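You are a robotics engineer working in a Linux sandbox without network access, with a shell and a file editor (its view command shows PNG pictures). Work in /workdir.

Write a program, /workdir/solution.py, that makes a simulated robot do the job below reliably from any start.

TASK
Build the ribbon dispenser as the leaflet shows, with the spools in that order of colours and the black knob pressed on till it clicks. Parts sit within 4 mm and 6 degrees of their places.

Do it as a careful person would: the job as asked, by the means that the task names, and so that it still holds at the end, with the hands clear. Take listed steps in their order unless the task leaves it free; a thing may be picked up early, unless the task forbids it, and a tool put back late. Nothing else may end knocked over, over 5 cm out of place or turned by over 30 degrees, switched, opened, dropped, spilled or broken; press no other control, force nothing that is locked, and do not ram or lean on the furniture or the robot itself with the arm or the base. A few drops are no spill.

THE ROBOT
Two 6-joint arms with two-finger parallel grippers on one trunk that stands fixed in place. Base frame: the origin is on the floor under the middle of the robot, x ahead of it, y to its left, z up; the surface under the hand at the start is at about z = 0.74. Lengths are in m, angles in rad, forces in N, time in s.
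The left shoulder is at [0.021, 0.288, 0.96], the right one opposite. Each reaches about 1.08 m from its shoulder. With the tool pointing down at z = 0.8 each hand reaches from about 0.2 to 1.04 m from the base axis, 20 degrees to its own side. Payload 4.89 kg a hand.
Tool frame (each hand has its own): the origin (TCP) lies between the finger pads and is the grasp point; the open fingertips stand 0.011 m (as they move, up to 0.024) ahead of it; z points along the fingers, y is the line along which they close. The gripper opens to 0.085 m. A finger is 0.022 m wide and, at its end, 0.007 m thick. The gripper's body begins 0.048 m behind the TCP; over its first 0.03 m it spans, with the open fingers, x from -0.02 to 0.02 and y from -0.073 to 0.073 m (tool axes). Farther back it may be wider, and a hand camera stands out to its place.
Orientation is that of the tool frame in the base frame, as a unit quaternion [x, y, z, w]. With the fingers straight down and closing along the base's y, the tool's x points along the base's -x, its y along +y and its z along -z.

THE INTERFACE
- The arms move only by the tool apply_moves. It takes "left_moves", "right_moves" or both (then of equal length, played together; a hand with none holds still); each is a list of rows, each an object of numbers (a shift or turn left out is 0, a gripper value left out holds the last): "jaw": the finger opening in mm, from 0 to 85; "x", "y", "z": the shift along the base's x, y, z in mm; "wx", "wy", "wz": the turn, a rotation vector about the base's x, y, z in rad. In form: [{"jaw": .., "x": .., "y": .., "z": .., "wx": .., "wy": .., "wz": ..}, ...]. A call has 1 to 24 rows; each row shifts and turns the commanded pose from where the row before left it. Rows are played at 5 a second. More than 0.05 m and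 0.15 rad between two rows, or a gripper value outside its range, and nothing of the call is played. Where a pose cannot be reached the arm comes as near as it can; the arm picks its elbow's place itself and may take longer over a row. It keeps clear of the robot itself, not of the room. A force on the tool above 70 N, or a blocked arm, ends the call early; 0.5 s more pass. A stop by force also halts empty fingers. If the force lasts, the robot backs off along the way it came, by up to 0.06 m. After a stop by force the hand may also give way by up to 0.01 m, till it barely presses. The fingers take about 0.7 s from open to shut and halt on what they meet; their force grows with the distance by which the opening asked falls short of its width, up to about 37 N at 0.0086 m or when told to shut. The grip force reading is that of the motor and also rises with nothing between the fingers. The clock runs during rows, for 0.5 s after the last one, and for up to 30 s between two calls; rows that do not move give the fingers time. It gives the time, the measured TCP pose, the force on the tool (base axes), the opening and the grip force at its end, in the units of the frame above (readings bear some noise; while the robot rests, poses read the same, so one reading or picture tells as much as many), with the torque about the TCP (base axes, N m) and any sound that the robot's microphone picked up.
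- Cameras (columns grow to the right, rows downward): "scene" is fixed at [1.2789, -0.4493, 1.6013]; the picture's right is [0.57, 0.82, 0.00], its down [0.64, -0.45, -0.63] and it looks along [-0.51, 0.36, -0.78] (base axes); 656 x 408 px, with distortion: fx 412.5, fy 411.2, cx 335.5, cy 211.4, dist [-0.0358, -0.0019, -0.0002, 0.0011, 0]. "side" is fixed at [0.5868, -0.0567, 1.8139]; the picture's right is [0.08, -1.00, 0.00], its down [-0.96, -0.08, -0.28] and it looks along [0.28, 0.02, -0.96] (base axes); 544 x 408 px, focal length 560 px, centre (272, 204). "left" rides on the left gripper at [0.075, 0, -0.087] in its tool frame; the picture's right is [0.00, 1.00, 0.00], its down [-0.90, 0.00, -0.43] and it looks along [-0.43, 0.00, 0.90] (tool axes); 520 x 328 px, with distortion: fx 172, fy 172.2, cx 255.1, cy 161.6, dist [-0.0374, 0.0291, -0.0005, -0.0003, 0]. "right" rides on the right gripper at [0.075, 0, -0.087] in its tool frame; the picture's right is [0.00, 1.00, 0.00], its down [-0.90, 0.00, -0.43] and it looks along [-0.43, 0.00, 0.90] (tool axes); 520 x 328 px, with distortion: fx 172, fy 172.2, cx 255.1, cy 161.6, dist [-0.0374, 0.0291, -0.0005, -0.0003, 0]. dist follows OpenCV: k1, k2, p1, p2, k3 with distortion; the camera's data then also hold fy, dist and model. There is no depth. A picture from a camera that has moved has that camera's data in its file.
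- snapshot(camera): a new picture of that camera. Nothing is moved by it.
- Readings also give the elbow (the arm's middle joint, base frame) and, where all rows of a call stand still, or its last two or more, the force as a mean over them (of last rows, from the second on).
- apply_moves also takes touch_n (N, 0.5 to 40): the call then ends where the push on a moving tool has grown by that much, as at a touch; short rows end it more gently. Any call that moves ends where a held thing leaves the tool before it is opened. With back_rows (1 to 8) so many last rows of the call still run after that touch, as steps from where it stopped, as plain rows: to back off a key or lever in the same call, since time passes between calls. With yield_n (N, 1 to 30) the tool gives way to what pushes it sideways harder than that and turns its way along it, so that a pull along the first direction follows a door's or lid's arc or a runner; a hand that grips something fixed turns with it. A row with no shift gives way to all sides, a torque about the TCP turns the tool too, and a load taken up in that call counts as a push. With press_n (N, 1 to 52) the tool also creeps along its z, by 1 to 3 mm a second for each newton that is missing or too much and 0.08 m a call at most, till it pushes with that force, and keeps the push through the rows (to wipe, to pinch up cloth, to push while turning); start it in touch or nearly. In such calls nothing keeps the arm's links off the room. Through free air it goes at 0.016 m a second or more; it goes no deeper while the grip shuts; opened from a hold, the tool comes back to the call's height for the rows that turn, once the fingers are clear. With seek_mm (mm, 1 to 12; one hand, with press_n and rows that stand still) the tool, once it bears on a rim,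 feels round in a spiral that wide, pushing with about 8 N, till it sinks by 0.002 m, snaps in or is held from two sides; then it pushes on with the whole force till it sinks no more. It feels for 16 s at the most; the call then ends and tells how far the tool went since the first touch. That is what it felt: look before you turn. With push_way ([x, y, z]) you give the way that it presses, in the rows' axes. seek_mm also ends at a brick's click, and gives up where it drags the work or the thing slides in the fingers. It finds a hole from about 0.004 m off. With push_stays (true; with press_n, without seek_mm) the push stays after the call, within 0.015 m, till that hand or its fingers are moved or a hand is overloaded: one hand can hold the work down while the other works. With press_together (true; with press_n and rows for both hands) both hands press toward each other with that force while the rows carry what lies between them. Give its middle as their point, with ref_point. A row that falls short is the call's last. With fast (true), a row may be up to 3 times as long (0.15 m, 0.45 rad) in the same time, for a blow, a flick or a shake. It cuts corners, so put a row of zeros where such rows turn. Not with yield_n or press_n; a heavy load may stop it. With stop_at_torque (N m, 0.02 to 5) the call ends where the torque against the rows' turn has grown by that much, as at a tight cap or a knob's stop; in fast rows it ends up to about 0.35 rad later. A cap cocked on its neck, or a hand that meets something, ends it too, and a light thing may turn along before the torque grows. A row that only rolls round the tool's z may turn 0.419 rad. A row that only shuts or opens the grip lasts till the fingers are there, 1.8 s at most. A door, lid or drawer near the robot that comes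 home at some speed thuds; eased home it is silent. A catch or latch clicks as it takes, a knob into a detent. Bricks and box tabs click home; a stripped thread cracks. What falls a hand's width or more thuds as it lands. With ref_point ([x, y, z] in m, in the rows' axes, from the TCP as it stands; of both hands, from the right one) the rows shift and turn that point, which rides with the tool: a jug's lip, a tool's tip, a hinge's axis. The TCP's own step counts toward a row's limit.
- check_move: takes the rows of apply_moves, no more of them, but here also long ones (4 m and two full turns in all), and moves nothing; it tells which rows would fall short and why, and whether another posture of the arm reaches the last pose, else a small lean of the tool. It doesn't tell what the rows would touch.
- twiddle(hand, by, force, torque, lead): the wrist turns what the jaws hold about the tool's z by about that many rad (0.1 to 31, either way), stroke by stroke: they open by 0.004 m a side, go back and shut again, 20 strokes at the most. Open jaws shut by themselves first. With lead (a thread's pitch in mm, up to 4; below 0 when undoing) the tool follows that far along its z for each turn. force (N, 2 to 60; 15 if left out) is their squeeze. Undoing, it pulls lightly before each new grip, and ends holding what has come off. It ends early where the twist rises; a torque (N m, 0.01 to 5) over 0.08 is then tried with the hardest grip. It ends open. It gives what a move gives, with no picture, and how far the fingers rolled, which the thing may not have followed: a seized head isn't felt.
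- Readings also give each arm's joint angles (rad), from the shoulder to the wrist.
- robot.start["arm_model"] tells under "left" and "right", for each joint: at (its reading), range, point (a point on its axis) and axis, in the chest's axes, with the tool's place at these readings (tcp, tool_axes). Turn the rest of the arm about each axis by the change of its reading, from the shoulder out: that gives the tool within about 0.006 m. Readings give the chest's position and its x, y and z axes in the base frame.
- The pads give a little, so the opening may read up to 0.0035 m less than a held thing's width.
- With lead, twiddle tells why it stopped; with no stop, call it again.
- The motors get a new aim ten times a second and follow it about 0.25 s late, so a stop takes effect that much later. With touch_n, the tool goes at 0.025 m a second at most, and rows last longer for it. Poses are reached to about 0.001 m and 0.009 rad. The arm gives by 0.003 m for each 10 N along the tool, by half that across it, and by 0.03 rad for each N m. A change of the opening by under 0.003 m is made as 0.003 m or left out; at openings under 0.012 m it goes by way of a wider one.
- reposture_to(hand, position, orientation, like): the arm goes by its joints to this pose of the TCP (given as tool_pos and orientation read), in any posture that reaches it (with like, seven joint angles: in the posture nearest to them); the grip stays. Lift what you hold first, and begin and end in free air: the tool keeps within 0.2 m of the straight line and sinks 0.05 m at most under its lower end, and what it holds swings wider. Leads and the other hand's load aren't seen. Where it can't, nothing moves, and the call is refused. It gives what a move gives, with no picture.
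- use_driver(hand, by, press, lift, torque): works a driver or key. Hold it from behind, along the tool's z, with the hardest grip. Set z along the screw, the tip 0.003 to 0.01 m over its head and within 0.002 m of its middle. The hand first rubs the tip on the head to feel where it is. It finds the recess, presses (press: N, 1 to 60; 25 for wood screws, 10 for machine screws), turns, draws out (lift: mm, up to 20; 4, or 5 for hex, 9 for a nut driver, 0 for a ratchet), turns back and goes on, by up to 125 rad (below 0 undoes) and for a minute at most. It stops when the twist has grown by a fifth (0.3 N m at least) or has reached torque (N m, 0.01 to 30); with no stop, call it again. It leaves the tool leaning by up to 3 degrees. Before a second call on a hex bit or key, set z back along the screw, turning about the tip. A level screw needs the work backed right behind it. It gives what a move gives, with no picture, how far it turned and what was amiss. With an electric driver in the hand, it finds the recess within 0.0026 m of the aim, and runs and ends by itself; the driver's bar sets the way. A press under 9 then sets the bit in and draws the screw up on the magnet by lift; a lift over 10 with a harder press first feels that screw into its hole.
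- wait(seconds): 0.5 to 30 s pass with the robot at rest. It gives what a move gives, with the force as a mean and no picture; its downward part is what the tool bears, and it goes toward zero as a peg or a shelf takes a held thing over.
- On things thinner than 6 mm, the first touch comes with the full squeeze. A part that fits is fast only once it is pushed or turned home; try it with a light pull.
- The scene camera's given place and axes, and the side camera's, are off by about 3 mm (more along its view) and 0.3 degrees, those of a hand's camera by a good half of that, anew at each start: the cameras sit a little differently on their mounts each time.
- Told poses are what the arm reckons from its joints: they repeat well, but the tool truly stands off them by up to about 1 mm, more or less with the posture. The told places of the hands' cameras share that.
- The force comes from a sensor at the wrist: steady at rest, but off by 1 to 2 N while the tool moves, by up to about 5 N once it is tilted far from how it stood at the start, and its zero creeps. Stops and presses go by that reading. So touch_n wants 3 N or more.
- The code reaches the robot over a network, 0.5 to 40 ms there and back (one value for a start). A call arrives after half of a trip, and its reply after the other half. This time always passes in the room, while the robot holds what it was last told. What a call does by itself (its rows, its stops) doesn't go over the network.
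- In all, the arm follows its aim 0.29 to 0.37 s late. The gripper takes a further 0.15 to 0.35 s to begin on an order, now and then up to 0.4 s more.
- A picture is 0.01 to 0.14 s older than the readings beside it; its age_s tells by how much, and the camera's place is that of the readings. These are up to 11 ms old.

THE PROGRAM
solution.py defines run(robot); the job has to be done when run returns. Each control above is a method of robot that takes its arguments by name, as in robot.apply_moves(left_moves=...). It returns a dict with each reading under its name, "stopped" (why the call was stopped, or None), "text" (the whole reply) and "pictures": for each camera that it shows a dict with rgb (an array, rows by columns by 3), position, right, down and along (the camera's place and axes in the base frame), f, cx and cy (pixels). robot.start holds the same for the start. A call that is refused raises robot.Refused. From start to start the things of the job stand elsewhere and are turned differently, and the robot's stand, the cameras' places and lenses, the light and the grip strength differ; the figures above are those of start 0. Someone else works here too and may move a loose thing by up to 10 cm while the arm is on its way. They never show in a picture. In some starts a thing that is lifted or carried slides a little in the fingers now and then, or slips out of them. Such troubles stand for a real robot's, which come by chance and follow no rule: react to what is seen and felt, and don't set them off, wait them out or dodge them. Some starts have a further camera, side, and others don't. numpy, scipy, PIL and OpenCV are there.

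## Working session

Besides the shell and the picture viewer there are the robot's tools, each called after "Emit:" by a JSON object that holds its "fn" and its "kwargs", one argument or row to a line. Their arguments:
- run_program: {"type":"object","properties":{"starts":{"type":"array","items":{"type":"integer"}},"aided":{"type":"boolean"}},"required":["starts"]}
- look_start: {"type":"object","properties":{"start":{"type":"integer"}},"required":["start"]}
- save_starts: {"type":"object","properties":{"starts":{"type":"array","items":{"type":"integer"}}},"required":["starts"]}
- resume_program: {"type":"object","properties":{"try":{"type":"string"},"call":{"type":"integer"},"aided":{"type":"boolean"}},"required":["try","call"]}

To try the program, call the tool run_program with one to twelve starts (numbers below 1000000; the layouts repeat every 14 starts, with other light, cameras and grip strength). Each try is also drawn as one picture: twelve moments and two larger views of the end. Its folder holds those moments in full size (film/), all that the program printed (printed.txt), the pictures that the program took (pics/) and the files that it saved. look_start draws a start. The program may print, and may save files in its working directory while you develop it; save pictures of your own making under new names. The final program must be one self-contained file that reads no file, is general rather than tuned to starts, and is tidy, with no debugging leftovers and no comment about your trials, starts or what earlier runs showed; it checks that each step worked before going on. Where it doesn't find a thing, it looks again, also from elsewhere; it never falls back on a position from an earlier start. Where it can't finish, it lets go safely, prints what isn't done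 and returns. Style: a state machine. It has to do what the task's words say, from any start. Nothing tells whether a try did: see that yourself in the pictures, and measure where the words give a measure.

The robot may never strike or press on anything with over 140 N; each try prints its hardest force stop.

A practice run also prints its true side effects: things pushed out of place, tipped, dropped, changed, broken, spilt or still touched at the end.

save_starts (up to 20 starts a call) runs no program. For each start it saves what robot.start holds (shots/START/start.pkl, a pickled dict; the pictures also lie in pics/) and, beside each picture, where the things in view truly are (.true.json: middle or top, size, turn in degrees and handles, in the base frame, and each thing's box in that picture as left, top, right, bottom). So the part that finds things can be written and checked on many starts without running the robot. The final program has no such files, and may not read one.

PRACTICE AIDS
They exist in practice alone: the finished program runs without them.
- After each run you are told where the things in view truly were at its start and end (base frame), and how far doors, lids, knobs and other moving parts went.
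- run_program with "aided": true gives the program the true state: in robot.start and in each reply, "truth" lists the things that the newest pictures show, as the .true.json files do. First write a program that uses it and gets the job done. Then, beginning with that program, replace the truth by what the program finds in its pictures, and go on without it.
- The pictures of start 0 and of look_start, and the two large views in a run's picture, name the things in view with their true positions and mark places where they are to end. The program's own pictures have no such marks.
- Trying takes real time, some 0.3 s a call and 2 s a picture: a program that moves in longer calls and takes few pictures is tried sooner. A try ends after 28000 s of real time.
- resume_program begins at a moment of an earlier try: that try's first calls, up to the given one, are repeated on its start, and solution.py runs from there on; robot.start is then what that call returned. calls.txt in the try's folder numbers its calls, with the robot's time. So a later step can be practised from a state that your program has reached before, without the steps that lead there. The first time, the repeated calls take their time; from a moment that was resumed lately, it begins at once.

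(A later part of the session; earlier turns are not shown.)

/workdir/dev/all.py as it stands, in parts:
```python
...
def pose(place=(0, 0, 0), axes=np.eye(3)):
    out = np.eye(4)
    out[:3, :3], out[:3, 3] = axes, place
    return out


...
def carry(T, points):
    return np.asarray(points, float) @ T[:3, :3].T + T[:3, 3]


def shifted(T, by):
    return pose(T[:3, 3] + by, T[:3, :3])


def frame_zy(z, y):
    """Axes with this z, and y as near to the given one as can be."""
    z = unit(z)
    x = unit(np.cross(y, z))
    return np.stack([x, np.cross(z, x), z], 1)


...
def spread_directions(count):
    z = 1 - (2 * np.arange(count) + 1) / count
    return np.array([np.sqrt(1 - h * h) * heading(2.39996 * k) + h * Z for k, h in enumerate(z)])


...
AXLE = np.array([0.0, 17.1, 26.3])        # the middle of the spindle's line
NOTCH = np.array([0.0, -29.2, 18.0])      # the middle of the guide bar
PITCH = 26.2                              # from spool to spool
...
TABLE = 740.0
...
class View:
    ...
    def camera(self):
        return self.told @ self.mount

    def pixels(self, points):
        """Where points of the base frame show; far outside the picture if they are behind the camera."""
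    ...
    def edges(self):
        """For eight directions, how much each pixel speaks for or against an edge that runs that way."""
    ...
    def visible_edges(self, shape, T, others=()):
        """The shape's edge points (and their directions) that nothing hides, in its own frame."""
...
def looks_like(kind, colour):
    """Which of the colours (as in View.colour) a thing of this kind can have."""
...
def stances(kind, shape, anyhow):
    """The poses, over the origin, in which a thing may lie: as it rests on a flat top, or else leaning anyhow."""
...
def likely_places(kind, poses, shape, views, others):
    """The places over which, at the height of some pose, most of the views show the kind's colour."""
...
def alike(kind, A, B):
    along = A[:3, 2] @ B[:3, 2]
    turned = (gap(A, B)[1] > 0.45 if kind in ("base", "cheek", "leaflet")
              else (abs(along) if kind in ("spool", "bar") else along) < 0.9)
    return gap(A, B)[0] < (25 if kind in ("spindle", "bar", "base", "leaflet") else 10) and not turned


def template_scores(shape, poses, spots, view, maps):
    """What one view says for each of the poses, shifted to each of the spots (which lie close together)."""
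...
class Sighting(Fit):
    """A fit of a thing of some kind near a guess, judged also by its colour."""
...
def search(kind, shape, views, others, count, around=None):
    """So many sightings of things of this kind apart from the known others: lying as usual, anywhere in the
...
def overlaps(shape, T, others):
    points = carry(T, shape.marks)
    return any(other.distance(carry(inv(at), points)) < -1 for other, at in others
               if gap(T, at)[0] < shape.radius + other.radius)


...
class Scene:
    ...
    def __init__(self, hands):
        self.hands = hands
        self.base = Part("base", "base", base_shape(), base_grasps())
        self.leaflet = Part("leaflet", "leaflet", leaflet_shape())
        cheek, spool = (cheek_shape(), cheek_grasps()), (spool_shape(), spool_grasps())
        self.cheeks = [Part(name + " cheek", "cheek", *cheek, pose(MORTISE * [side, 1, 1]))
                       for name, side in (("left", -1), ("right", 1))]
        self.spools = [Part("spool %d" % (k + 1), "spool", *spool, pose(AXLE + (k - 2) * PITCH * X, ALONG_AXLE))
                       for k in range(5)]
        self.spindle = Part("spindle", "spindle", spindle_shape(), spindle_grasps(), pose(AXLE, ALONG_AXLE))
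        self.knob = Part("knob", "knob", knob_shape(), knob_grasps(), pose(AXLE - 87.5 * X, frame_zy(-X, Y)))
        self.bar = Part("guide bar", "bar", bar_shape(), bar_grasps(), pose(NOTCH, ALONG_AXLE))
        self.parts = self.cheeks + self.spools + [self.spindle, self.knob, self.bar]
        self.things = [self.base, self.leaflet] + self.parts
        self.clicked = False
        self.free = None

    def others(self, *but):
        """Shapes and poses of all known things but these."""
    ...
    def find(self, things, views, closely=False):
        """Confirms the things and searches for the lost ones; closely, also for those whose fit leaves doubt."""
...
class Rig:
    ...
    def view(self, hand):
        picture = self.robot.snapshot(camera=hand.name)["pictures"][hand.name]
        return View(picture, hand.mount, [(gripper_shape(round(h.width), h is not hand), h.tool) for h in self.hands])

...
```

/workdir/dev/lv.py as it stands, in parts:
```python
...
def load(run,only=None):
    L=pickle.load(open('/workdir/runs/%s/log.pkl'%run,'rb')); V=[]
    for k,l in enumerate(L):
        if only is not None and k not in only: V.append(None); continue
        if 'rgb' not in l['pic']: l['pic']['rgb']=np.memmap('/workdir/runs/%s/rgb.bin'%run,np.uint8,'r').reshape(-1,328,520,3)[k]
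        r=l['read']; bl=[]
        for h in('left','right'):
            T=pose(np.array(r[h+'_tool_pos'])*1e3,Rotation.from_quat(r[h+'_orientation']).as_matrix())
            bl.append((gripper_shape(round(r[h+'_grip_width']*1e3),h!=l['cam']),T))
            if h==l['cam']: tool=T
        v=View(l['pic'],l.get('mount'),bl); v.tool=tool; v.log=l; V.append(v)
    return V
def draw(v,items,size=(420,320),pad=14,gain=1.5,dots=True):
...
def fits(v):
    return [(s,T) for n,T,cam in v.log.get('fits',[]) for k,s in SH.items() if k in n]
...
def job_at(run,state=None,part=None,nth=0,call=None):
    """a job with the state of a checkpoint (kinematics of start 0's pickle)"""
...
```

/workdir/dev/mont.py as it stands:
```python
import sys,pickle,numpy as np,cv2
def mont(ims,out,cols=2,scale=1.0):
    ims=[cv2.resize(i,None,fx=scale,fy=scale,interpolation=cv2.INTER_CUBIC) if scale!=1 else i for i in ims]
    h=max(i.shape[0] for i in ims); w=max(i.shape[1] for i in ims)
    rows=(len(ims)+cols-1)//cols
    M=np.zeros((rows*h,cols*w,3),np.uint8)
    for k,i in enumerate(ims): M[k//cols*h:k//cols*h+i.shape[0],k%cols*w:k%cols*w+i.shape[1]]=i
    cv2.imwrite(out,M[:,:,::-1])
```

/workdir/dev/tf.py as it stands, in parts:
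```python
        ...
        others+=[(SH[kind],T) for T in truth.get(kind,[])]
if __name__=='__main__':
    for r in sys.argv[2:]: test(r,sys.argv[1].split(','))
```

```bash
cd /workdir/dev; cat > t7.py <<'E'
from lv import *
import re
ims=[]
for run,word in [a.split(':') for a in sys.argv[1:]]:
    N=open('/workdir/runs/%s/notes.txt'%run).read().split('\n')
    i=[k for k,n in enumerate(N) if word in n][0]
    vs=[int(m.group(1)) for n in N[:i] for m in [re.search(r' v(\d+)',n)] if m]; last=vs[-1]
    print(run,*[n[:110] for n in N[i-4:i+1]],sep='\n  ')
    V=load(run,range(last-2,last+1))
    for v in V[last-2:last+1]:
        im=(255*(v.rgb/255.)**(1/1.4)).astype(np.uint8).copy()
        for s,T in fits(V[last])[-3:]:
            for p in v.pixels(carry(T,v.visible_edges(s,T)[0])): cv2.circle(im,tuple(np.round(p*16).astype(int)),5,(0,255,255),-1,cv2.LINE_AA,4)
        ims.append(cv2.resize(im[40:230,130:390],None,fx=1.8,fy=1.8,interpolation=cv2.INTER_CUBIC))
mont(ims,'/workdir/v/a.png',3)
E
./py t7.py "014_start100:no way" "014_start102:no way" "014_start103:no way" "014_start107:no way"
```

```text
014_start100
  207/112 confirm spool 4 s0.72 w0.69 t0.9 n783 at [870.3 105.  750.1] v41 d [ 0.6  0.7 -2. ] [ 0.9 -0.4 -0. ]
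  207/112 confirm left cheek s0.11 w0.08 t0.8 n65 at [799.3  23.9 787.6] v41 d [-0.3  0.7 -2. ] [ 5.3  4.5 -2. ]
  207/142   found cheek s0.53 w0.38 t1.0 n155 at [1065.1  285.6  764.7] v41
  207/142 == TAKE left cheek #100
  207/145 TROUBLE no way to take the left cheek
014_start102
  294/143 == NEXT right cheek #168
  294/143 == INSPECT right cheek #168
  303/143 confirm right cheek s0.90 w0.84 t1.0 n535 at [ 798.9 -183.4  748.8] v66 d [ 1.5  0.3 -1. ] [-2.2 -0.3 
  303/143 == TAKE right cheek #174
  303/144 TROUBLE no way to take the right cheek
014_start103
  304/123 == INSPECT right cheek #169
  314/123 confirm right cheek s0.31 w0.09 t0.2 n156 at [ 634.9 -139.1  803.1] v64 d [ 2.3  3.1 -3.3] [ 4.2 -8.4 
  314/152   found cheek s0.52 w0.37 t0.9 n258 at [ 700.6 -127.4  790.2] v64
  314/152 == TAKE right cheek #175
  314/152 TROUBLE no way to take the right cheek
014_start107
  183/92 == NEXT left cheek #101
  183/92 == INSPECT left cheek #101
  210/92 confirm left cheek s0.88 w0.83 t1.0 n436 at [855.2 -71.8 783.7] v43 d [ 0.6 -0.7 -1.2] [ 0.4  0.4 -0.1]
  210/92 == TAKE left cheek #107
  210/98 TROUBLE no way to take the left cheek
```

View /workdir/v/a.png

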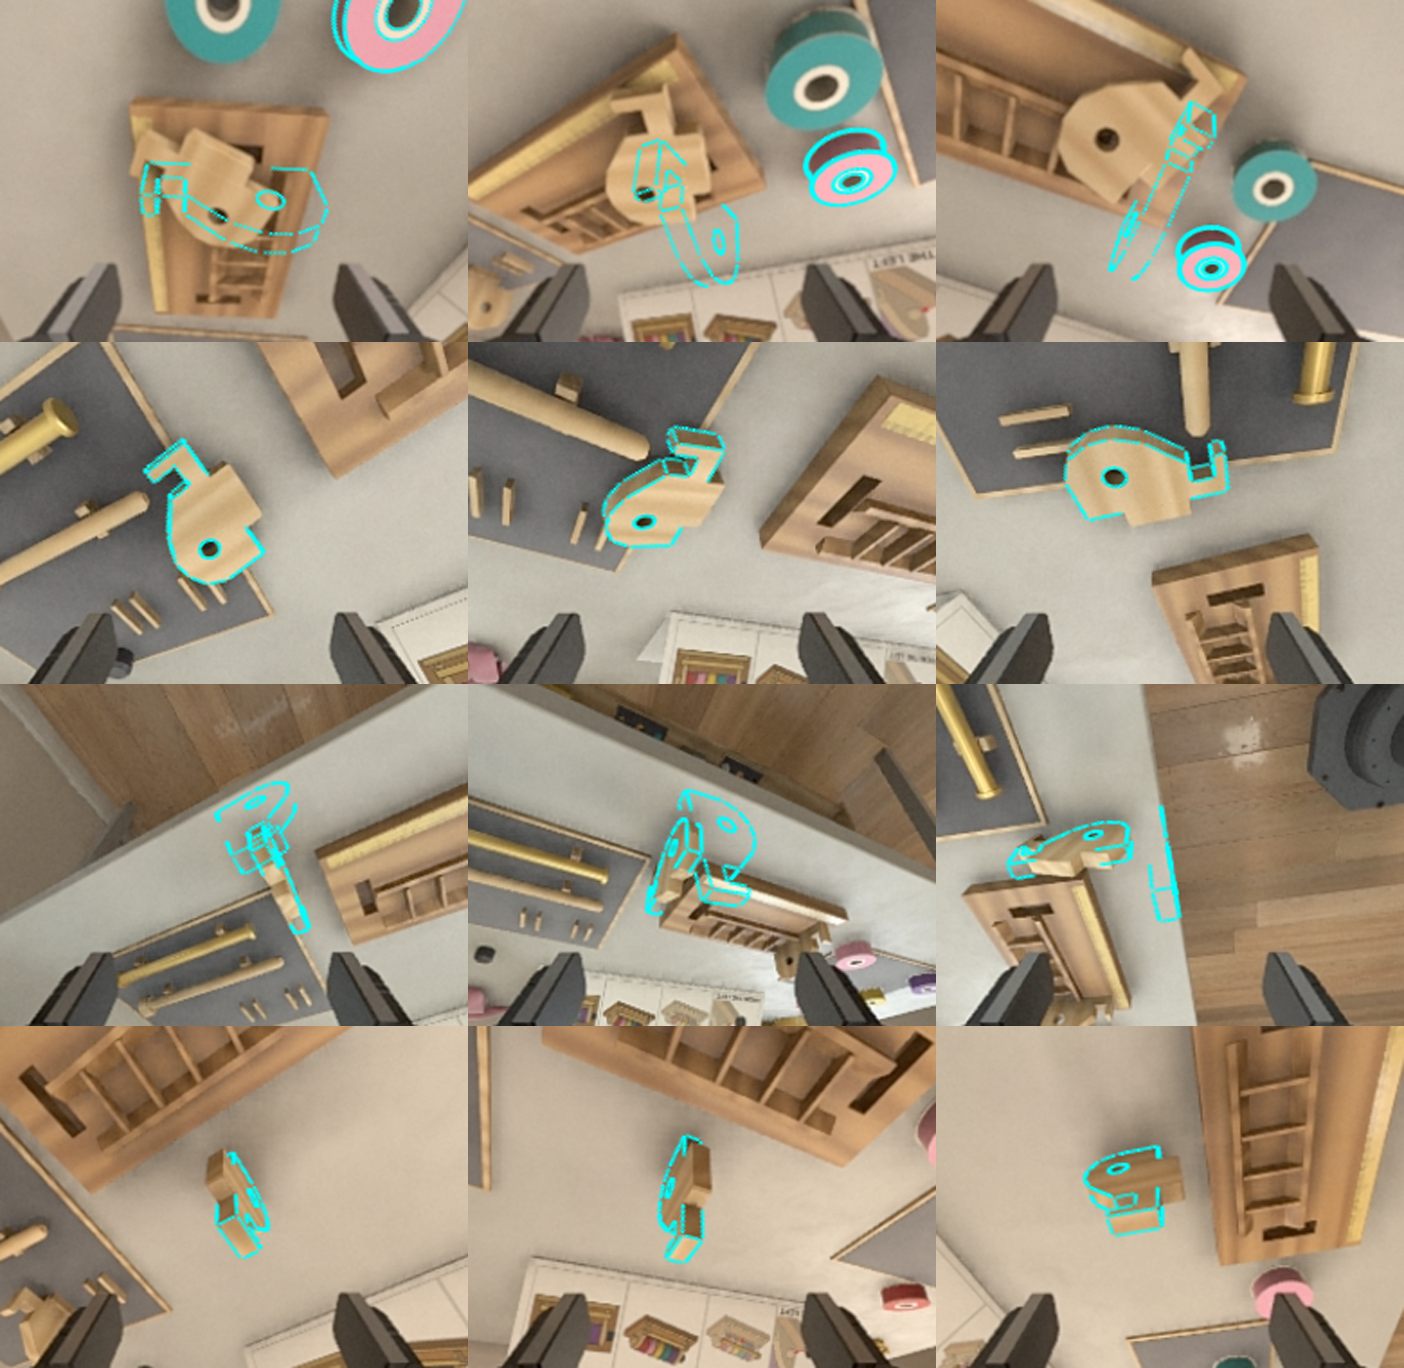

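```bash
cd /workdir/runs; grep -B4 -h "left the tool" 014*/notes.txt | grep -v settle | cut -c1-150; echo; grep -v "settle\|base s0" 014_start106/notes.txt | awk -F/ '$1>875' | grep -v "SURVEY\|AUDIT\|NEXT\|guide" | cut -c1-150
```

```text
828/179 closed knob 24.4 [ 0.3 -0.1  0.7] [ 0.2 -0.7  0.1] lean 5
829/179 == LAY_DOWN knob #537
829/180    ! ['heard: thud', 'stopped in row 16 (right hand): the held thing left the tool; the commanded pose is now the measured one']
--
654/148 closed spool 5 51.7 [-0.2  0.   0.5] [-0.3  0.4 -0. ] lean 0
656/148 == HAND_OVER spool 5 #425
659/148    ! ['stopped in row 14 (left hand): the held thing left the tool; the commanded pose is now the measured one']
663/148 TROUBLE right hand: stopped in row 14 (left hand): the held thing left the tool; the commanded pose is now the measured one
--
1023/195 closed knob 24.8 [-0.8 -0.3 -0.8] [-0.5  0.2 -0.4] lean 44
1024/195 == FIT knob #666
1024/195    ! ['heard: thud', 'stopped in row 24 (left hand): the held thing left the tool; the commanded pose is now the measured one']

878/142 DROP knob 13 [807.6  70.6 879.2]
878/142 TROUBLE left hand: the knob has slipped out
878/142 == RECOVER knob #564
898/143 confirm knob s0.11 w0.01 t0.2 n42 at [799.4  66.8 880.7] v179 d [-8.2 -3.8  1.5] [ 4.7  0.2 -3.6]
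898/149   found knob s0.81 w0.76 t1.0 n720 at [857.   46.8 751.5] v179
898/149   found knob s0.75 w0.31 t0.9 n285 at [ 700.7 -289.1  753.8] v179
913/151 == INSPECT knob #586
927/151 confirm knob s0.77 w0.74 t1.0 n470 at [857.6  46.4 749.1] v185 d [ 0.6 -0.4 -2.3] [-0.5 -0.7 -0. ]
927/153   found knob s0.77 w0.74 t1.0 n470 at [857.6  46.4 749.1] v185
927/153 == TAKE knob #593
927/157 choose lay down right
940/157 knob s0.76 w0.69 n162 at [857.4  48.1 749.2] v186 d [-0.2  1.7  0. ] [ 0.1  0.2 -0. ]
942/157 knob s0.70 w0.61 n297 at [857.5  47.6 749.7] v187 d [ 0.1 -0.5  0.6] [-0.5  0.7 -0.1]
948/157 closed knob 24.8 [-0.9  0.7 -1.7] [ 0.3 -0.6 -0.3] lean 44
949/157 == LAY_DOWN knob #604
961/158 == INSPECT knob #609
970/158 confirm knob s0.17 w0.12 t0.6 n101 at [660.2   0.2 750.6] v190 d [ 3.  -0.4 -1.9] [-3.7 -0.4 -9.6]
970/162   found knob s0.57 w0.47 t1.0 n302 at [644.8   0.7 753.2] v190
970/162 == TAKE knob #615
970/162 choose fit left
981/162 knob s0.68 w0.62 n126 at [645.5   0.4 753.1] v191 d [ 0.6 -0.3 -0.1] [ 1.4 -0.7  1.8]
983/163 knob s0.63 w0.53 n232 at [645.1   0.6 753. ] v192 d [-0.4  0.2 -0.1] [ 1.7 -2.2  5.1]
989/163 closed knob 27.6 [-0.2 -0.7 -1. ] [-0.3 -0.4 -0.3] lean 18
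990/163 TROUBLE the fingers did not close on the knob
990/163 == RECOVER knob #626
1011/165 confirm knob s0.65 w0.46 t1.0 n233 at [640.7   0.2 754.6] v199 d [-4.4 -0.3  1.6] [-1.3 14.2 -0. ]
1021/167 == INSPECT knob #649
1031/168 confirm knob s0.54 w0.44 t1.0 n293 at [641.2   1.  753.4] v205 d [ 0.5  0.7 -1.3] [ 1.5  6.3 -1.6]
1031/171   found knob s0.56 w0.48 t1.0 n304 at [641.2   1.  753.1] v205
1031/171 == TAKE knob #655
1031/171 choose fit left
1041/171 knob s0.49 w0.34 n88 at [642.3   0.6 753. ] v206 d [ 1.1 -0.4 -0.1] [ 0.9  0.7 -3.8]
1043/172 knob s0.45 w0.27 n159 at [641.9   0.8 752.8] v207 d [-0.4  0.2 -0.2] [ 0.9 -0.1 -3.7]
1050/172 closed knob 20.1 [-0.3 -0.8 -0.5] [ 0.4  0.3 -0.3] lean 4
1052/172 TROUBLE the fingers did not close on the knob
1052/172 == RECOVER knob #667
1085/176 == INSPECT knob #690
1095/176 confirm knob s0.52 w0.41 t1.0 n277 at [638.9   3.2 752.1] v220 d [-3.1  2.3 -0.8] [-0.1 11.6  0.2]
1095/178   found knob s0.56 w0.46 t1.0 n301 at [638.5   3.1 752.9] v220
1095/178 == TAKE knob #696
1095/179 choose fit left
1105/179 knob s0.62 w0.50 n112 at [639.3   2.4 752.8] v221 d [ 0.8 -0.7 -0.1] [ 1.3  1.4 -6.6]
1107/179 knob s0.63 w0.53 n224 at [639.    2.6 752.6] v222 d [-0.3  0.2 -0.2] [ 1.2  0.9 -5.9]
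1113/179 closed knob 20.1 [-0.6 -0.5 -0.5] [-0.5  0.4 -0.5] lean 9
1115/179 TROUBLE the fingers did not close on the knob
1115/179 == RECOVER knob #707
1138/181 confirm knob s0.52 w0.46 t1.0 n286 at [633.9   5.7 753.8] v229 d [-5.   3.1  1.2] [ 2.5  2.9 -0.9]
1148/183 == INSPECT knob #730
1158/184 confirm knob s0.55 w0.41 t1.0 n295 at [633.3   5.4 752.5] v235 d [-0.6 -0.3 -1.3] [-1.7 -4.6  0.6]
1158/186   found knob s0.60 w0.55 t1.0 n321 at [632.6   5.4 752.4] v235
1158/186 == TAKE knob #736
1158/187 choose fit left
1168/187 knob s0.84 w0.77 n152 at [632.7   5.  752.3] v236 d [ 0.1 -0.4 -0.1] [-0.8  0.6  0.9]
1170/187 knob s0.79 w0.70 n283 at [632.9   4.9 752.2] v237 d [ 0.1 -0.1 -0.1] [0.1 0.6 0.9]
1176/187 closed knob 23.9 [-0.6  0.4 -0.2] [ 1.  -0.1 -0.7] lean 17
1177/187 == FIT knob #747
1188/190 held knob s0.65 w0.62 t1.0 n181 at [783.9 123.3 787.5] v239 d [-0.3  1.8  1.6] [ 6.3 -0.2 -0.2]
1198/192 held knob s0.64 w0.59 t1.0 n175 at [785.7 113.  785.7] v241 d [ 0.2 -0.1  0. ] [ 0.6 -0.3 -0.6]
1212/192 press [-0.4 12.2  0.8] [-0.7  4.3 -0.5] [-1.2  0.   0.1] 
1213/192 press [-0.1 11.8  0.7] [-0.9  5.7 -0.7] [-0.9 -1.2  0. ] 
1214/192 press [-0.7 11.1  0.9] [-0.8  7.7 -0.5] [-0.9 -3.   0. ] 
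1215/193 press [-0.2 10.3  0.9] [-0.9  9.8 -0.7] [-1.  -5.5  0. ] 
1216/193 press [-0.2  9.5  1.4] [-1.1 12.3 -0.7] [-1.1 -7.7  0.4] 
1216/193 press [0.  9.  1.6] [-1.3 13.1 -0.6] [-1.4 -8.6  0.3] 
1217/193 press [0.2 8.2 1.5] [-1.5 15.3 -0.5] [ -1.6 -10.5   0.6] 
1218/193 press [-0.2  7.5  1.7] [-1.4 17.2 -0.5] [ -1.5 -12.3   0.8] 
1219/193 press [-0.1  6.6  1.1] [-1.8 19.4 -0.4] [ -1.7 -14.1   1.1] 
1220/193 press [-0.1  6.2  1.5] [-1.9 20.5 -0.6] [ -2.  -15.2   1.2] 
1221/193 press [0.2 5.4 1.2] [-2.2 23.2 -0.2] [ -2.2 -17.6   1.5] 
1222/193 press [0.4 4.8 1.3] [-2.7 24.6 -0.1] [ -2.2 -18.7   1.8] 
1223/193 press [0.3 3.8 1.5] [-2.7 26.4 -0.7] [ -1.9 -20.5   2.1] 
1224/193 press [0.3 3.3 1.4] [-2.7 27.7 -0.8] [ -2.3 -21.6   2.2] 
1224/193 press [0.6 2.8 1.4] [-3.  29.7 -0.4] [ -2.5 -23.6   2.3] 
1225/193 press [0.1 1.8 1.2] [-2.5 31.1 -1. ] [ -2.6 -25.    2.3] 
1226/193 press [ 0.9 -1.9  1.6] [-1.8 26.9 -1.2] [ -1.5 -22.1   1.5] 
1227/193 press [ 0.6 -2.4  1.7] [-1.6 29.5  0.5] [ -1.6 -23.8   1.5] 
1232/193 TROUBLE the knob does not go into its place
1232/193 == RECOVER knob #787
1273/196 confirm knob s0.59 w0.38 t1.0 n320 at [878.8  55.3 750.7] v247 d [-0.7 -0.6  2.8] [-3.  -4.5  0.2]
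1283/198 == INSPECT knob #817
1296/198 confirm knob s0.60 w0.50 t1.0 n322 at [877.4  56.9 751.4] v254 d [-1.4  1.5  0.7] [-6.3 -7.7  1. ]
1296/202   found knob s0.77 w0.70 t1.0 n492 at [877.   56.9 751.9] v254
1296/202   found knob s0.67 w0.33 t0.8 n287 at [ 846.4 -151.6  752.7] v254
1296/202 == TAKE knob #824
1296/202 choose fit left
1303/202 knob s0.75 w0.67 n159 at [877.1  56.7 751.9] v255 d [ 0.1 -0.2 -0. ] [-0.2 -0.4  0.4]
1305/202 knob s0.38 w0.12 n159 at [877.1  56.7 751.9] v256 d [ 0. -0. -0.] [-0.1 -0.2  0.1]
1305/202 TROUBLE the knob is not where it was
1305/202 == RECOVER knob #828
1329/204 confirm knob s0.00 w0.00 t0.1 n0 at [877.1  56.7 751.9] v263 d [0. 0. 0.] [0. 0. 0.]
1329/210   found knob s0.86 w0.82 t1.0 n604 at [867.5 -32.  753.5] v263
1329/210   found knob s0.64 w0.33 t1.0 n187 at [ 696.5 -322.8  755.7] v263
1346/212 == INSPECT knob #851
1356/213 confirm knob s0.84 w0.78 t1.0 n446 at [867.5 -32.  752.5] v269 d [ 0.   0.1 -1. ] [ 0.7  1.1 -0.2]
1356/214   found knob s0.84 w0.78 t1.0 n446 at [867.5 -32.  752.5] v269
1356/214 == TAKE knob #857
1356/214 choose fit left
1367/214 knob s0.90 w0.88 n160 at [867.8 -32.3 752.4] v270 d [ 0.2 -0.3 -0.1] [-0.   0.   0.1]
1369/214 knob s0.90 w0.87 n318 at [867.7 -32.1 752.3] v271 d [-0.1  0.2 -0.1] [ 0. -0. -0.]
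1374/214 closed knob 23.9 [-0.6 -0.2  0.3] [-0.9 -0.5 -0.5] lean 15
1376/214 == FIT knob #867
1384/216 held knob s0.80 w0.69 t1.0 n185 at [786.2 119.3 787.7] v273 d [0.5 0.4 1.5] [-0.7 -0.1 -0.4]
1387/218 held knob s0.82 w0.71 t0.9 n178 at [785.2 109.9 785.3] v275 d [ 0.1 -0.2 -0.3] [-0.1 -0.   0.1]
1401/218 TROUBLE the right hand met something beside the dispenser
1401/218 == RECOVER knob #884
1437/221 confirm knob s0.85 w0.79 t1.0 n351 at [881.4  77.6 752.8] v281 d [-0.4 -0.5  0.1] [-0.2 -0.7 -1.1]
1448/223 == FINISH knob #914
```

```bash
cd /workdir/runs; f() { grep -v "settle\|base s0\|== SURVEY\|== NEXT\|== RECOVER" $1/notes.txt | awk -F/ -v a=$2 -v b=$3 '$1>=a && $1<=b' | cut -c1-118; }; f 014_start109 732 780 | grep -v "guide\|knob\|spindle"; echo; f 014_start110 772 965 | grep -v "confirm \(spool\|left\|right\|guide\|knob\)"; echo; f 014_start111 645 690 | grep -v "confirm \(spool [1-4]\|left\|right\|guide\|knob\)";  awk -F/ '$1>=860 && $1<=888' 014_start111/notes.txt | grep -v settle | cut -c1-120
```

```text
732/158 DROP spool 5 6 [781.5 -32.1 876.6]
732/158 TROUBLE left hand: the spool 5 has slipped out
754/159 confirm spool 5 s0.12 w0.06 t0.3 n64 at [780.1 -32.3 876.2] v156 d [-1.4 -0.3 -0.4] [ 0.1 -0.5  1.7]
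754/162 == AUDIT spool 5 #485
766/164 confirm left cheek s0.64 w0.55 t0.8 n239 at [764.5  43.4 760.5] v159 d [-0.2 -0.4  0.3] [-0.1 -0.1 -0.1]
766/164 confirm right cheek s0.87 w0.80 t1.0 n461 at [767.3 -97.6 759.7] v159 d [ 0.2 -0.6 -0.4] [-0.7 -0.1 -0.4]
766/164 confirm spool 1 s0.33 w0.26 t0.9 n220 at [780.7  27.9 786. ] v159 d [-0.5  1.8 -0.5] [0.6 0.1 2.2]
766/165 confirm spool 2 s0.41 w0.30 t0.6 n332 at [781.    0.5 785.8] v159 d [-0.7  0.6 -0.7] [ 1.9  0.1 -0.1]
766/165 confirm spool 3 s0.65 w0.50 t0.8 n529 at [780.9 -26.2 785.9] v159 d [-1.2  0.2 -0.6] [-0.4 -2.2 -0.5]
766/165 confirm spool 4 s0.55 w0.45 t0.9 n502 at [781.4 -52.2 786.4] v159 d [-1.2  0.3 -0.1] [ 0.  -0.3 -0.2]
766/165 confirm spool 5 s0.17 w0.13 t0.2 n185 at [782.  -31.3 876.3] v159 d [ 0.5  0.8 -0.3] [ 2.1 -0.1  0.8]
766/165 == INSPECT spool 1 #491
780/166 confirm spool 1 s0.31 w0.24 t0.8 n214 at [780.3  26.3 785.5] v162 d [-1.   0.3 -1. ] [-4.5 -0.1 -0.1]
780/167 TROUBLE the spool 1 is not where it was

772/169 DROP spindle 6 [ 781.8 -178.1  815. ]
772/169 TROUBLE right hand: the spindle has slipped out
794/171 confirm spindle s0.10 w0.03 t0.2 n76 at [ 782.7 -176.9  815.8] v157 d [0.9 1.2 0.8] [ 0.5  0.  -0.1]
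794/175   found spindle s0.86 w0.57 t1.0 n551 at [ 746.6 -212.6  756.1] v157
794/176 == AUDIT spindle #513
808/178 == INSPECT spindle #519
819/178 confirm spindle s0.86 w0.71 t1.0 n598 at [ 746.8 -212.8  753.9] v163 d [ 0.2 -0.2 -2.2] [-0.1  5.4 -0.3]
819/178 == TAKE spindle #525
819/181 TROUBLE no way to take the spindle
843/183 confirm spindle s0.88 w0.71 t1.0 n602 at [ 746.6 -212.2  754.6] v170 d [-0.2  0.6  0.7] [0.4 1.4 0.1]
843/184 == AUDIT spindle #542
852/186 == INSPECT spindle #548
863/186 confirm spindle s0.85 w0.73 t1.0 n593 at [ 746.9 -212.8  753.7] v176 d [ 0.2 -0.6 -1. ] [ 0.   2.2 -0.2]
863/186 == TAKE spindle #554
863/189 TROUBLE no way to take the spindle
887/190 confirm spindle s0.90 w0.79 t1.0 n578 at [ 746.3 -212.5  754.2] v183 d [-0.5  0.3  0.5] [ 0.6  2.4 -0. ]
887/191 == AUDIT spindle #571
899/194 == INSPECT spindle #577
910/195 confirm spindle s0.84 w0.73 t1.0 n581 at [ 746.7 -212.8  753.9] v189 d [ 0.4 -0.3 -0.3] [-0.7 -4.   0.1]
910/195 == TAKE spindle #583
910/197 TROUBLE no way to take the spindle
934/199 confirm spindle s0.87 w0.77 t1.0 n708 at [ 746.4 -212.1  755.7] v196 d [-0.4  0.7  1.9] [-0.3 -8.5  0.4]
934/200 == AUDIT spindle #600
943/202 == INSPECT spindle #606
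956/203 confirm spindle s0.85 w0.63 t1.0 n590 at [ 746.9 -212.9  753.5] v202 d [ 0.5 -0.8 -2.3] [-0.2  3.4 -0.2]
956/203 == TAKE spindle #612
956/206 choose lay down right
961/206 spindle s0.89 w0.77 n221 at [ 746.6 -212.7  753.5] v203 d [-0.3  0.3  0. ] [-0.5  0.1  0.1]
963/206 spindle s0.88 w0.67 n405 at [ 746.6 -212.7  753.7] v204 d [-0.  -0.   0.2] [ 0.1 -0.  -0.1]

646/135 == HAND_OVER spool 5 #437
652/136 held spool 5 s0.70 w0.63 t0.8 n426 at [777.1  80.4 833.7] v136 d [ 1.1  0.7 -0.7] [ 0.7 -0.4  0.7]
660/136 closed spool 5 51.6 [-0.2 -0.2 -0.3] [-1.2  0.5  0.1] lean 35
663/136 == FIT spool 5 #447
672/141 held spool 5 s0.84 w0.68 t0.7 n419 at [ 784.  -116.9  845.9] v138 d [0.4 1.6 1. ] [ 0.3  0.  -0.3]
681/144 held spool 5 s0.69 w0.58 t1.0 n177 at [ 783.5 -118.6  800.9] v140 d [-0.4  0.7  0.6] [ 0.5 -0.   0.2]
681/144 TROUBLE the spool 5 sits badly in the hand
870/171 push 6 -5.1 [0.7 5.1 0. ] [-0.3  0.   0.2]
885/171 push 6 -3.4 [-3.5  3.4  0.9] [-0.6 -3.7 -0.5]
888/171 == CHECK spindle #581
888/173 base s0.58 w0.39 n784 at [766.3 -66.3 757.6] v177 d [-0.   2.3 -0.9] [-0.   0.   0.2]
888/175 base s0.43 w0.33 n433 at [767.1 -66.6 758.5] v178 d [0.8 2.  0. ] [0.  0.  0.2]
888/175 TROUBLE the base is not where it was
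888/175 == RECOVER spindle #583
```

```bash
cd /workdir/dev; cat > bench.py <<'E'
"""cases of dropped things: (run, part index, checkpoint call, view indices, true centre)"""
from lv import *
import re,glob
NAMES={'left cheek':2,'right cheek':3,'spindle':9,'knob':10,'guide bar':11,**{'spool %d'%(k+1):4+k for k in range(5)}}
TN={2:'cheek',3:'cheek',4:'purple',5:'teal',6:'yellow',7:'pink',8:'red',9:'spindle',10:'knob',11:'guide'}
def cases(pattern='014_*'):
    out=[]
    for d in sorted(glob.glob('/workdir/runs/'+pattern)):
        run=d.split('/')[-1]; N=open(d+'/notes.txt').read().split('\n'); L=pickle.load(open(d+'/log.pkl','rb'))
        times=np.array([l['read']['t'] for l in L])
        for i,n in enumerate(N):
            m=re.search(r'TROUBLE .*: the (.*) has slipped out',n)
            if not m: continue
            ix=NAMES[m.group(1)]; st=[(x.split()[2],int(x.split('/')[0]),int(x.split('#')[1]),x) for x in N[i:] if ' == ' in x]
            for state in('SURVEY','INSPECT'):
                k=[k for k,s in enumerate(st[:-1]) if s[0]==state and m.group(1) in s[3]]
                if not k or k[0]>5: continue
                k=k[0]; vs=np.flatnonzero((times>st[k][1]+.5)&(times<st[k+1][1]+.6)).tolist()
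                tr=[np.array(t['centre'])*1e3 for v in vs for t in L[v]['truth'] or [] if TN[ix] in t['name']]
                out.append(dict(run=run,ix=ix,state=state,call=st[k][2],views=vs,truth=np.unique(np.round(tr),axis=0) if tr else None,fell=st[1][2] if st[1][0]=='SURVEY' else st[0][2]))
    return out
def setup(c):
    job=job_at(c['run'],c['state'],call=c['call']); V=load(c['run'],c['views']); part=job.scene.things[c['ix']]
    first=job_at(c['run'],'SURVEY',call=c['fell']).scene.things[c['ix']]
    part.pose=None; part.fitted=False; part.last_pose=first.last_pose
    return job,part,[V[k] for k in c['views']]
def err(c,part,T):
    mid=carry(T,(0,0,17.2) if part.kind=='cheek' else (0,0,0))
    return np.linalg.norm(c['truth']-mid,axis=1).min() if c['truth'] is not None else -1
if __name__=='__main__':
    import time
    C=cases(sys.argv[1]); a,b=int(sys.argv[2]),int(sys.argv[3])
    for k,c in list(enumerate(C))[a::b]:
        job,part,V=setup(c)
        if len(sys.argv)>4 and part.kind not in sys.argv[4]: continue
        t0=time.process_time(); job.scene.find([part],V,closely=c['state']=='INSPECT')
        if part.pose is None: r='LOST'
        else:
            s=Sighting(part.kind,part.shape,part.pose,V,job.scene.others(part),(1.5,)); r='err %.0f s%.2f w%.2f t%.1f n%d'%(err(c,part,part.pose),s.share,s.weakest,s.tint,s.count)
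        print(k,c['run'][9:],part.name,c['state'][:3],len(V),r,'%.0fs'%(time.process_time()-t0),flush=True)
E
./py bench.py '014_*' 0 2 > /tmp/a.txt 2>&1 & ./py bench.py '014_*' 1 2 > /tmp/b.txt 2>&1; wait; cat /tmp/a.txt /tmp/b.txt | sort -n | paste - - | column -t -s$'\t'; grep -h "choose" ../runs/014_start1{04,09,11}/notes.txt | awk '$1+0<330' | tr '\n' ';'
```

```text
45/22 choose slide left;175/77 choose fit right;255/150 choose lay down right;314/153 choose hand over right;18/16 choose slide right;150/70 choose fit right;214/94 choose fit right;262/99 choose fit right;309/103 choose hand over left;18/15 choose slide right;142/66 choose fit right;206/87 choose fit right;259/91 choose fit right;307/95 choose hand over left;bash: column: command not found
```

```bash
cat /tmp/a.txt /tmp/b.txt | sort -n | paste - - ; cd /workdir/runs; grep -v "settle\|base s0\|confirm\|== SURVEY\|== NEXT\|== RECOVER" 014_start104/notes.txt | awk -F/ '$1>=194 && $1<=375' | cut -c1-130
```

```text
0 100 left cheek SUR 7 LOST 37s	1 100 left cheek INS 3 err 413 s0.55 w0.48 t1.0 n164 29s
2 101 spool 4 SUR 7 err 2 s0.74 w0.65 t0.9 n944 3s	3 101 spool 4 INS 3 err 1 s0.73 w0.69 t0.9 n786 4s
4 101 spindle SUR 7 err 0 s0.78 w0.56 t1.0 n565 7s	5 101 spindle INS 3 err 1 s0.88 w0.66 t1.0 n659 3s
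6 101 guide bar SUR 7 err 3 s0.55 w0.44 t1.0 n429 9s	7 101 guide bar INS 3 err 1 s0.69 w0.63 t1.0 n520 17s
8 102 right cheek SUR 7 err 3 s0.64 w0.56 t1.0 n493 32s	9 102 right cheek INS 3 err 2 s0.90 w0.84 t1.0 n534 11s
10 103 right cheek SUR 7 err 79 s0.74 w0.31 t1.0 n285 24s	11 103 right cheek INS 3 err 8 s0.53 w0.39 t0.9 n261 24s
12 104 left cheek SUR 7 err 129 s0.66 w0.34 t1.0 n305 25s	13 104 left cheek INS 3 err 2 s0.85 w0.78 t1.0 n465 16s
14 104 spool 3 SUR 7 err 3 s0.57 w0.52 t0.9 n655 3s	15 104 spool 3 INS 3 err 2 s0.64 w0.55 t1.0 n703 3s
16 104 spindle SUR 7 err 2 s0.72 w0.42 t1.0 n864 5s	17 104 spindle INS 3 err 1 s0.88 w0.68 t1.0 n656 2s
18 105 spool 3 SUR 7 err 2 s0.90 w0.84 t0.9 n1009 3s	19 105 spool 3 INS 3 err 1 s0.93 w0.90 t0.9 n1000 2s
20 105 spindle SUR 7 err 2 s0.72 w0.46 t1.0 n823 4s	21 105 spindle INS 3 err 0 s0.80 w0.75 t1.0 n564 3s
22 105 knob SUR 7 err 1 s0.86 w0.86 t1.0 n471 5s	23 105 knob INS 3 err 1 s0.89 w0.85 t1.0 n475 2s
24 106 spool 3 SUR 7 err 3 s0.70 w0.63 t1.0 n725 2s	25 106 spool 3 INS 3 err 1 s0.87 w0.84 t1.0 n912 2s
26 106 spindle SUR 7 err 1 s0.70 w0.53 t1.0 n704 4s	27 106 spindle INS 3 err 0 s0.85 w0.73 t1.0 n637 3s
28 106 knob SUR 7 err 2 s0.80 w0.74 t1.0 n892 5s	29 106 knob INS 3 err 2 s0.77 w0.74 t1.0 n470 2s
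30 107 left cheek SUR 7 err 2 s0.85 w0.80 t1.0 n533 13s	31 107 left cheek INS 3 err 1 s0.88 w0.83 t1.0 n435 7s
32 108 spool 4 SUR 7 err 1 s0.62 w0.57 t0.8 n841 3s	33 108 spool 4 INS 3 err 3 s0.63 w0.54 t0.8 n704 2s
34 108 spindle SUR 7 err 3 s0.68 w0.48 t1.0 n722 5s	35 108 spindle INS 3 err 1 s0.83 w0.65 t1.0 n623 3s
36 108 knob SUR 7 err 2 s0.57 w0.53 t1.0 n716 6s	37 108 knob INS 3 err 2 s0.71 w0.58 t1.0 n424 4s
38 108 guide bar SUR 7 err 27 s0.49 w0.35 t1.0 n363 11s	39 108 guide bar INS 3 err 1 s0.68 w0.63 t1.0 n519 11s
40 109 left cheek SUR 7 err 1 s0.68 w0.40 t1.0 n546 9s	41 109 left cheek INS 3 err 1 s0.82 w0.73 t1.0 n495 4s
42 109 spool 5 SUR 7 err 3 s0.73 w0.49 t1.0 n895 2s	43 109 spool 5 INS 3 err 2 s0.85 w0.83 t0.9 n925 2s
44 109 spool 5 SUR 7 LOST 2s	45 110 spool 2 SUR 7 err 2 s0.64 w0.55 t0.9 n875 3s
46 110 spool 2 INS 3 err 2 s0.74 w0.70 t0.9 n797 2s	47 110 spool 5 SUR 7 err 1 s0.55 w0.43 t1.0 n555 2s
48 110 spool 5 INS 3 err 2 s0.79 w0.74 t0.9 n863 4s	49 110 spindle SUR 7 err 2 s0.86 w0.74 t1.0 n546 4s
50 110 spindle INS 3 err 2 s0.86 w0.70 t1.0 n604 2s	51 111 left cheek SUR 7 err 2 s0.84 w0.75 t1.0 n545 11s
52 111 left cheek INS 3 err 2 s0.84 w0.80 t1.0 n516 4s	53 111 spool 5 SUR 7 err 1 s0.94 w0.90 t1.0 n1050 3s
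54 111 spool 5 INS 3 err 2 s0.88 w0.83 t0.9 n940 2s	55 111 knob SUR 7 err 2 s0.75 w0.65 t1.0 n793 5s
56 111 knob INS 3 err 2 s0.84 w0.77 t1.0 n447 2s	57 111 knob SUR 7 err 3 s0.60 w0.54 t1.0 n365 5s
58 111 knob INS 3 err 1 s0.66 w0.57 t1.0 n396 3s	
194/77 DROP left cheek 12 [764.6  50.  844.8]
194/77 TROUBLE right hand: the left cheek has slipped out
212/123   found cheek s0.68 w0.37 t1.0 n286 at [706.9  16.4 813.2] v47
212/124 == INSPECT left cheek #121
255/147   found cheek s0.84 w0.76 t1.0 n461 at [833.5  -5.1 761.6] v50
255/147 == TAKE left cheek #128
255/150 choose lay down right
287/150 left cheek s0.91 w0.77 n171 at [833.8  -4.7 761.7] v51 d [0.3 0.4 0.1] [ 0.5 -0.7  0.1]
289/150 left cheek s0.89 w0.77 n331 at [833.7  -4.5 762. ] v52 d [-0.2  0.2  0.2] [0.1 0.1 0.1]
296/150 closed left cheek 62.0 [ 0.4  0.5 -0.1] [-0.1  1.  -0.1] lean 5
297/150 == LAY_DOWN left cheek #139
308/152 == INSPECT left cheek #144
314/152 == TAKE left cheek #150
314/153 choose hand over right
318/153 left cheek s0.91 w0.86 n172 at [903.1 -37.4 746.1] v56 d [-0.3 -0.2  0. ] [ 0.  -0.1 -0.1]
320/154 left cheek s0.94 w0.91 n353 at [903.1 -37.4 746.3] v57 d [-0.1 -0.   0.2] [0.4 0.4 0. ]
326/154 closed left cheek 62.0 [-0.3  0.4 -0.9] [-0.4  0.1  0.5] lean 14
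327/154 == HAND_OVER left cheek #159
335/154 held left cheek s0.82 w0.74 t1.0 n233 at [ 781.4 -172.2  835. ] v59 d [ 0.1 -0.6 -0.3] [-0.2  0.1  0. ]
343/154 closed left cheek 11.9 [-1.5 -0.1  1. ] [0.2 0.3 0.7] lean 31
345/154 == FIT left cheek #170
352/155 held left cheek s0.84 w0.82 t1.0 n167 at [761.6  47.  791.1] v61 d [ 0.6  0.2 -0.9] [-0.2 -0.5  0.1]
357/155 held left cheek s0.78 w0.78 t1.0 n156 at [763.7  45.8 777.6] v63 d [ 0.6 -0.   0.4] [-0.  -0.7  0.1]
363/156 over [-0.6  0.6 17.7] [-5.1  4.8  3.8]
366/156 push 8 0.7 [-0.1  0.3  0.7] [0.7 0.4 2. ]
368/156 == CHECK left cheek #191
368/156 == INSPECT right cheek #193
```

```bash
cd /workdir/dev; cat > t5.py <<'E'
from bench import *
import time
C=cases()
def evid(kind,view,others,mode):
    E=view.edges.copy()
    if mode&1:
        known=np.zeros(E.shape[1:],np.uint8)
        for shape,T in others:
            for p in view.pixels(carry(T,view.visible_edges(shape,T,[o for o in others if o[1] is not T])[0])): cv2.circle(known,tuple(p.round().astype(int)),2,1,-1)
        E=np.where(known,np.minimum(E,0),E)
    if mode&2: E=np.array([cv2.GaussianBlur(cv2.dilate(e,np.ones((3,3))),(0,0),1.0) for e in E])-0.05
    return np.concatenate([E,np.float32([(3*looks_like(kind,view.colour)-2.4)*view.clear])]).astype(np.float32).ravel()
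for k in map(int,sys.argv[1:]):
    c=C[k]; job,part,V=setup(c); others=job.scene.others(part); shape=part.shape
    tr=c['truth'][np.linalg.norm(c['truth']-part.last_pose[:3,3],axis=1).argmin()]
    poses=stances('cheek',shape,True); t0=time.process_time()
    places=likely_places('cheek',poses,shape,V,others); places=places[np.linalg.norm(places[:,:2]-part.last_pose[:2,3],axis=1)<110]
    print(k,c['run'],tr,len(poses),len(places),'near truth',(np.linalg.norm(places[:,:2]-tr[:2],axis=1)<8).sum(),'%.0fs'%(time.process_time()-t0))
    patches = [places[(places // 40 == tile).all(1)] for tile in np.unique(places // 40, axis=0)]
    for mode in(0,1,3):
        t0=time.process_time(); ev={v:evid('cheek',v,others,mode) for v in V}; found=[]
        for spots in patches:
            nearest = sorted(V, key=lambda view: np.linalg.norm(view.camera[:3, 3] - spots[0] - TABLE * Z))[:4]
            for batch in np.array_split(poses, 1 + len(poses) // 400):
                sc=sum(template_scores(shape,batch,spots,v,ev[v]) for v in nearest)
                for j in np.argsort(-sc.max(0))[:12]: found.append((sc[:,j].max(),shifted(batch[j],spots[sc[:,j].argmax()])))
        found.sort(key=lambda e:-e[0]); told=[]
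        for s,T in found:
            if len(told)>=60: break
            if not overlaps(shape,T,others) and not any(alike('cheek',T,o) for _,o in told): told.append((s,T))
        t1=time.process_time(); S=[Sighting('cheek',shape,T,V,others,(5,3,2,1.5)) for s,T in told]
        print(' mode',mode,'%.0fs+%.0fs'%(t1-t0,time.process_time()-t1),' | '.join('#%d e%.0f s%.2f w%.2f n%d m%.0f'%(j,err(c,part,S[j].pose),S[j].share,S[j].weakest,S[j].count,S[j].merit) for j in np.argsort([-s.merit for s in S])[:4]),flush=True)
E
./py t5.py 1 0 > /tmp/a.txt 2>&1 & ./py t5.py 11 10 > /tmp/b.txt 2>&1; wait; cat /tmp/a.txt /tmp/b.txt
```

```text
1 014_start100 [785.   3. 773.] 9900 965 near truth 13 1s
 mode 0 47s+5s #12 e1 s0.83 w0.74 n418 m216 | #0 e1 s0.83 w0.73 n413 m214 | #1 e3 s0.51 w0.35 n277 m60 | #8 e93 s0.46 w0.22 n231 m32
 mode 1 33s+5s #4 e1 s0.83 w0.74 n418 m216 | #0 e1 s0.83 w0.73 n413 m214 | #1 e3 s0.51 w0.35 n277 m60 | #46 e59 s0.46 w0.29 n219 m30
 mode 3 27s+4s #2 e1 s0.83 w0.74 n418 m216 | #0 e1 s0.83 w0.73 n413 m214 | #1 e3 s0.51 w0.35 n277 m60 | #18 e59 s0.46 w0.29 n219 m30
0 014_start100 [785.   3. 773.] 9900 1183 near truth 13 1s
 mode 0 27s+5s #29 e102 s0.54 w0.18 n341 m87 | #24 e50 s0.54 w0.11 n299 m79 | #58 e56 s0.59 w0.25 n265 m73 | #31 e54 s0.51 w0.18 n319 m71
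 mode 1 30s+5s #35 e56 s0.59 w0.25 n265 m73 | #57 e56 s0.57 w0.21 n284 m70 | #43 e57 s0.69 w0.29 n166 m61 | #34 e54 s0.49 w0.17 n299 m56
 mode 3 27s+5s #55 e102 s0.54 w0.18 n341 m87 | #28 e50 s0.54 w0.11 n299 m79 | #40 e55 s0.59 w0.22 n266 m74 | #48 e47 s0.52 w0.25 n307 m72
11 014_start103 [ 702. -127.  765.] 9900 1334 near truth 10 1s
 mode 0 55s+4s #56 e0 s0.81 w0.74 n395 m200 | #59 e100 s0.65 w0.44 n304 m117 | #41 e81 s0.56 w0.27 n281 m81 | #25 e81 s0.57 w0.32 n272 m75
 mode 1 45s+4s #1 e1 s0.82 w0.75 n399 m204 | #0 e0 s0.81 w0.74 n395 m200 | #19 e104 s0.60 w0.29 n289 m97 | #25 e107 s0.55 w0.28 n266 m71
 mode 3 37s+4s #3 e0 s0.81 w0.74 n396 m201 | #18 e104 s0.60 w0.29 n289 m97 | #6 e97 s0.55 w0.15 n266 m66 | #19 e76 s0.54 w0.39 n245 m59
10 014_start103 [ 702. -127.  765.] 9900 1346 near truth 10 1s
 mode 0 31s+6s #39 e102 s0.70 w0.13 n566 m242 | #40 e84 s0.71 w0.15 n550 m239 | #8 e80 s0.70 w0.13 n548 m236 | #30 e81 s0.65 w0.20 n590 m228
 mode 1 32s+5s #17 e2 s0.86 w0.65 n437 m233 | #16 e105 s0.70 w0.14 n383 m165 | #10 e84 s0.83 w0.25 n311 m161 | #21 e97 s0.77 w0.18 n335 m161
 mode 3 29s+7s #18 e2 s0.86 w0.65 n437 m233 | #36 e72 s0.67 w0.13 n472 m190 | #13 e105 s0.70 w0.14 n383 m165 | #19 e87 s0.82 w0.24 n307 m157
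```

```bash
cd /workdir/dev; cat > t5.py <<'E'
from bench import *
ims=[]; shape=SH['knob']
for run,vs,guess in(('014_start106',(188,189,190),(644.8,.7,753)),('014_start106',(203,204,205),(641.2,1,753)),('014_start106',(233,234,235),(632.6,5.4,752.4)),('014_start106',(252,253,254),(877,56.9,752)),('014_start106',(183,184,185),(857.6,46.4,750))):
    V=load(run,vs); V=[V[k] for k in vs]; print([(t['centre'],t['yaw']) for t in V[-1].log['truth'] if 'knob' in t['name']])
    S=[Sighting('knob',shape,pose(guess,frame_zy(d,Y)),V,[],(4,3,2,1.5)) for d in spread_directions(40)]
    S.sort(key=lambda s:-s.merit); out=[]
    for s in S:
        if not any(s.pose[:3,2]@o.pose[:3,2]>.95 for o in out): out.append(s)
    print(' | '.join('%s s%.2f w%.2f m%.0f'%(s.pose[:3,2],s.share,s.weakest,s.merit) for s in out[:4]))
    ims+=[draw(v,[(shape,out[0].pose)],(200,200),8,2.0,False) for v in V]+[draw(v,[(shape,out[0].pose)],(200,200),8,2.0) for v in V]
mont(ims,'/workdir/v/a.png',6)
E
./py t5.py
```

```text
[([0.645, 0.0, 0.753], -175.0)]
[ 0.1 -1.  -0. ] s0.76 w0.60 m202 | [ 0.1 -0.9  0.4] s0.59 w0.44 m100 | [-0.   1.  -0.1] s0.56 w0.46 m94 | [0.3 0.  0.9] s0.52 w0.46 m67
[([0.64, 0.0, 0.753], -177.0)]
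[ 0. -1. -0.] s0.78 w0.61 m214 | [ 0.   1.  -0.1] s0.58 w0.46 m107 | [ 0.1 -0.9  0.3] s0.59 w0.50 m100 | [0.3 0.1 0.9] s0.56 w0.49 m88
[([0.633, 0.005, 0.752], -170.0)]
[ 0.2 -1.  -0. ] s0.82 w0.70 m236 | [-0.1  1.  -0.1] s0.58 w0.49 m108 | [ 0.2 -0.9  0.4] s0.59 w0.47 m102 | [-1.  -0.1  0.2] s0.54 w0.49 m73
[([0.877, 0.058, 0.753], -114.0)]
[ 0.9 -0.4  0. ] s0.75 w0.68 m222 | [-0.9  0.4 -0.1] s0.77 w0.70 m199 | [ 0.2 -0.1 -1. ] s0.60 w0.53 m124 | [0.1 0.1 1. ] s0.60 w0.51 m105
[([0.857, 0.048, 0.75], -79.0)]
[ 0. -0. -1.] s0.74 w0.70 m218 | [ 0.2 -0.1  1. ] s0.74 w0.65 m187 | [ 0.5 -0.2  0.9] s0.58 w0.45 m96 | [-0.2  0.1  1. ] s0.58 w0.46 m92
```

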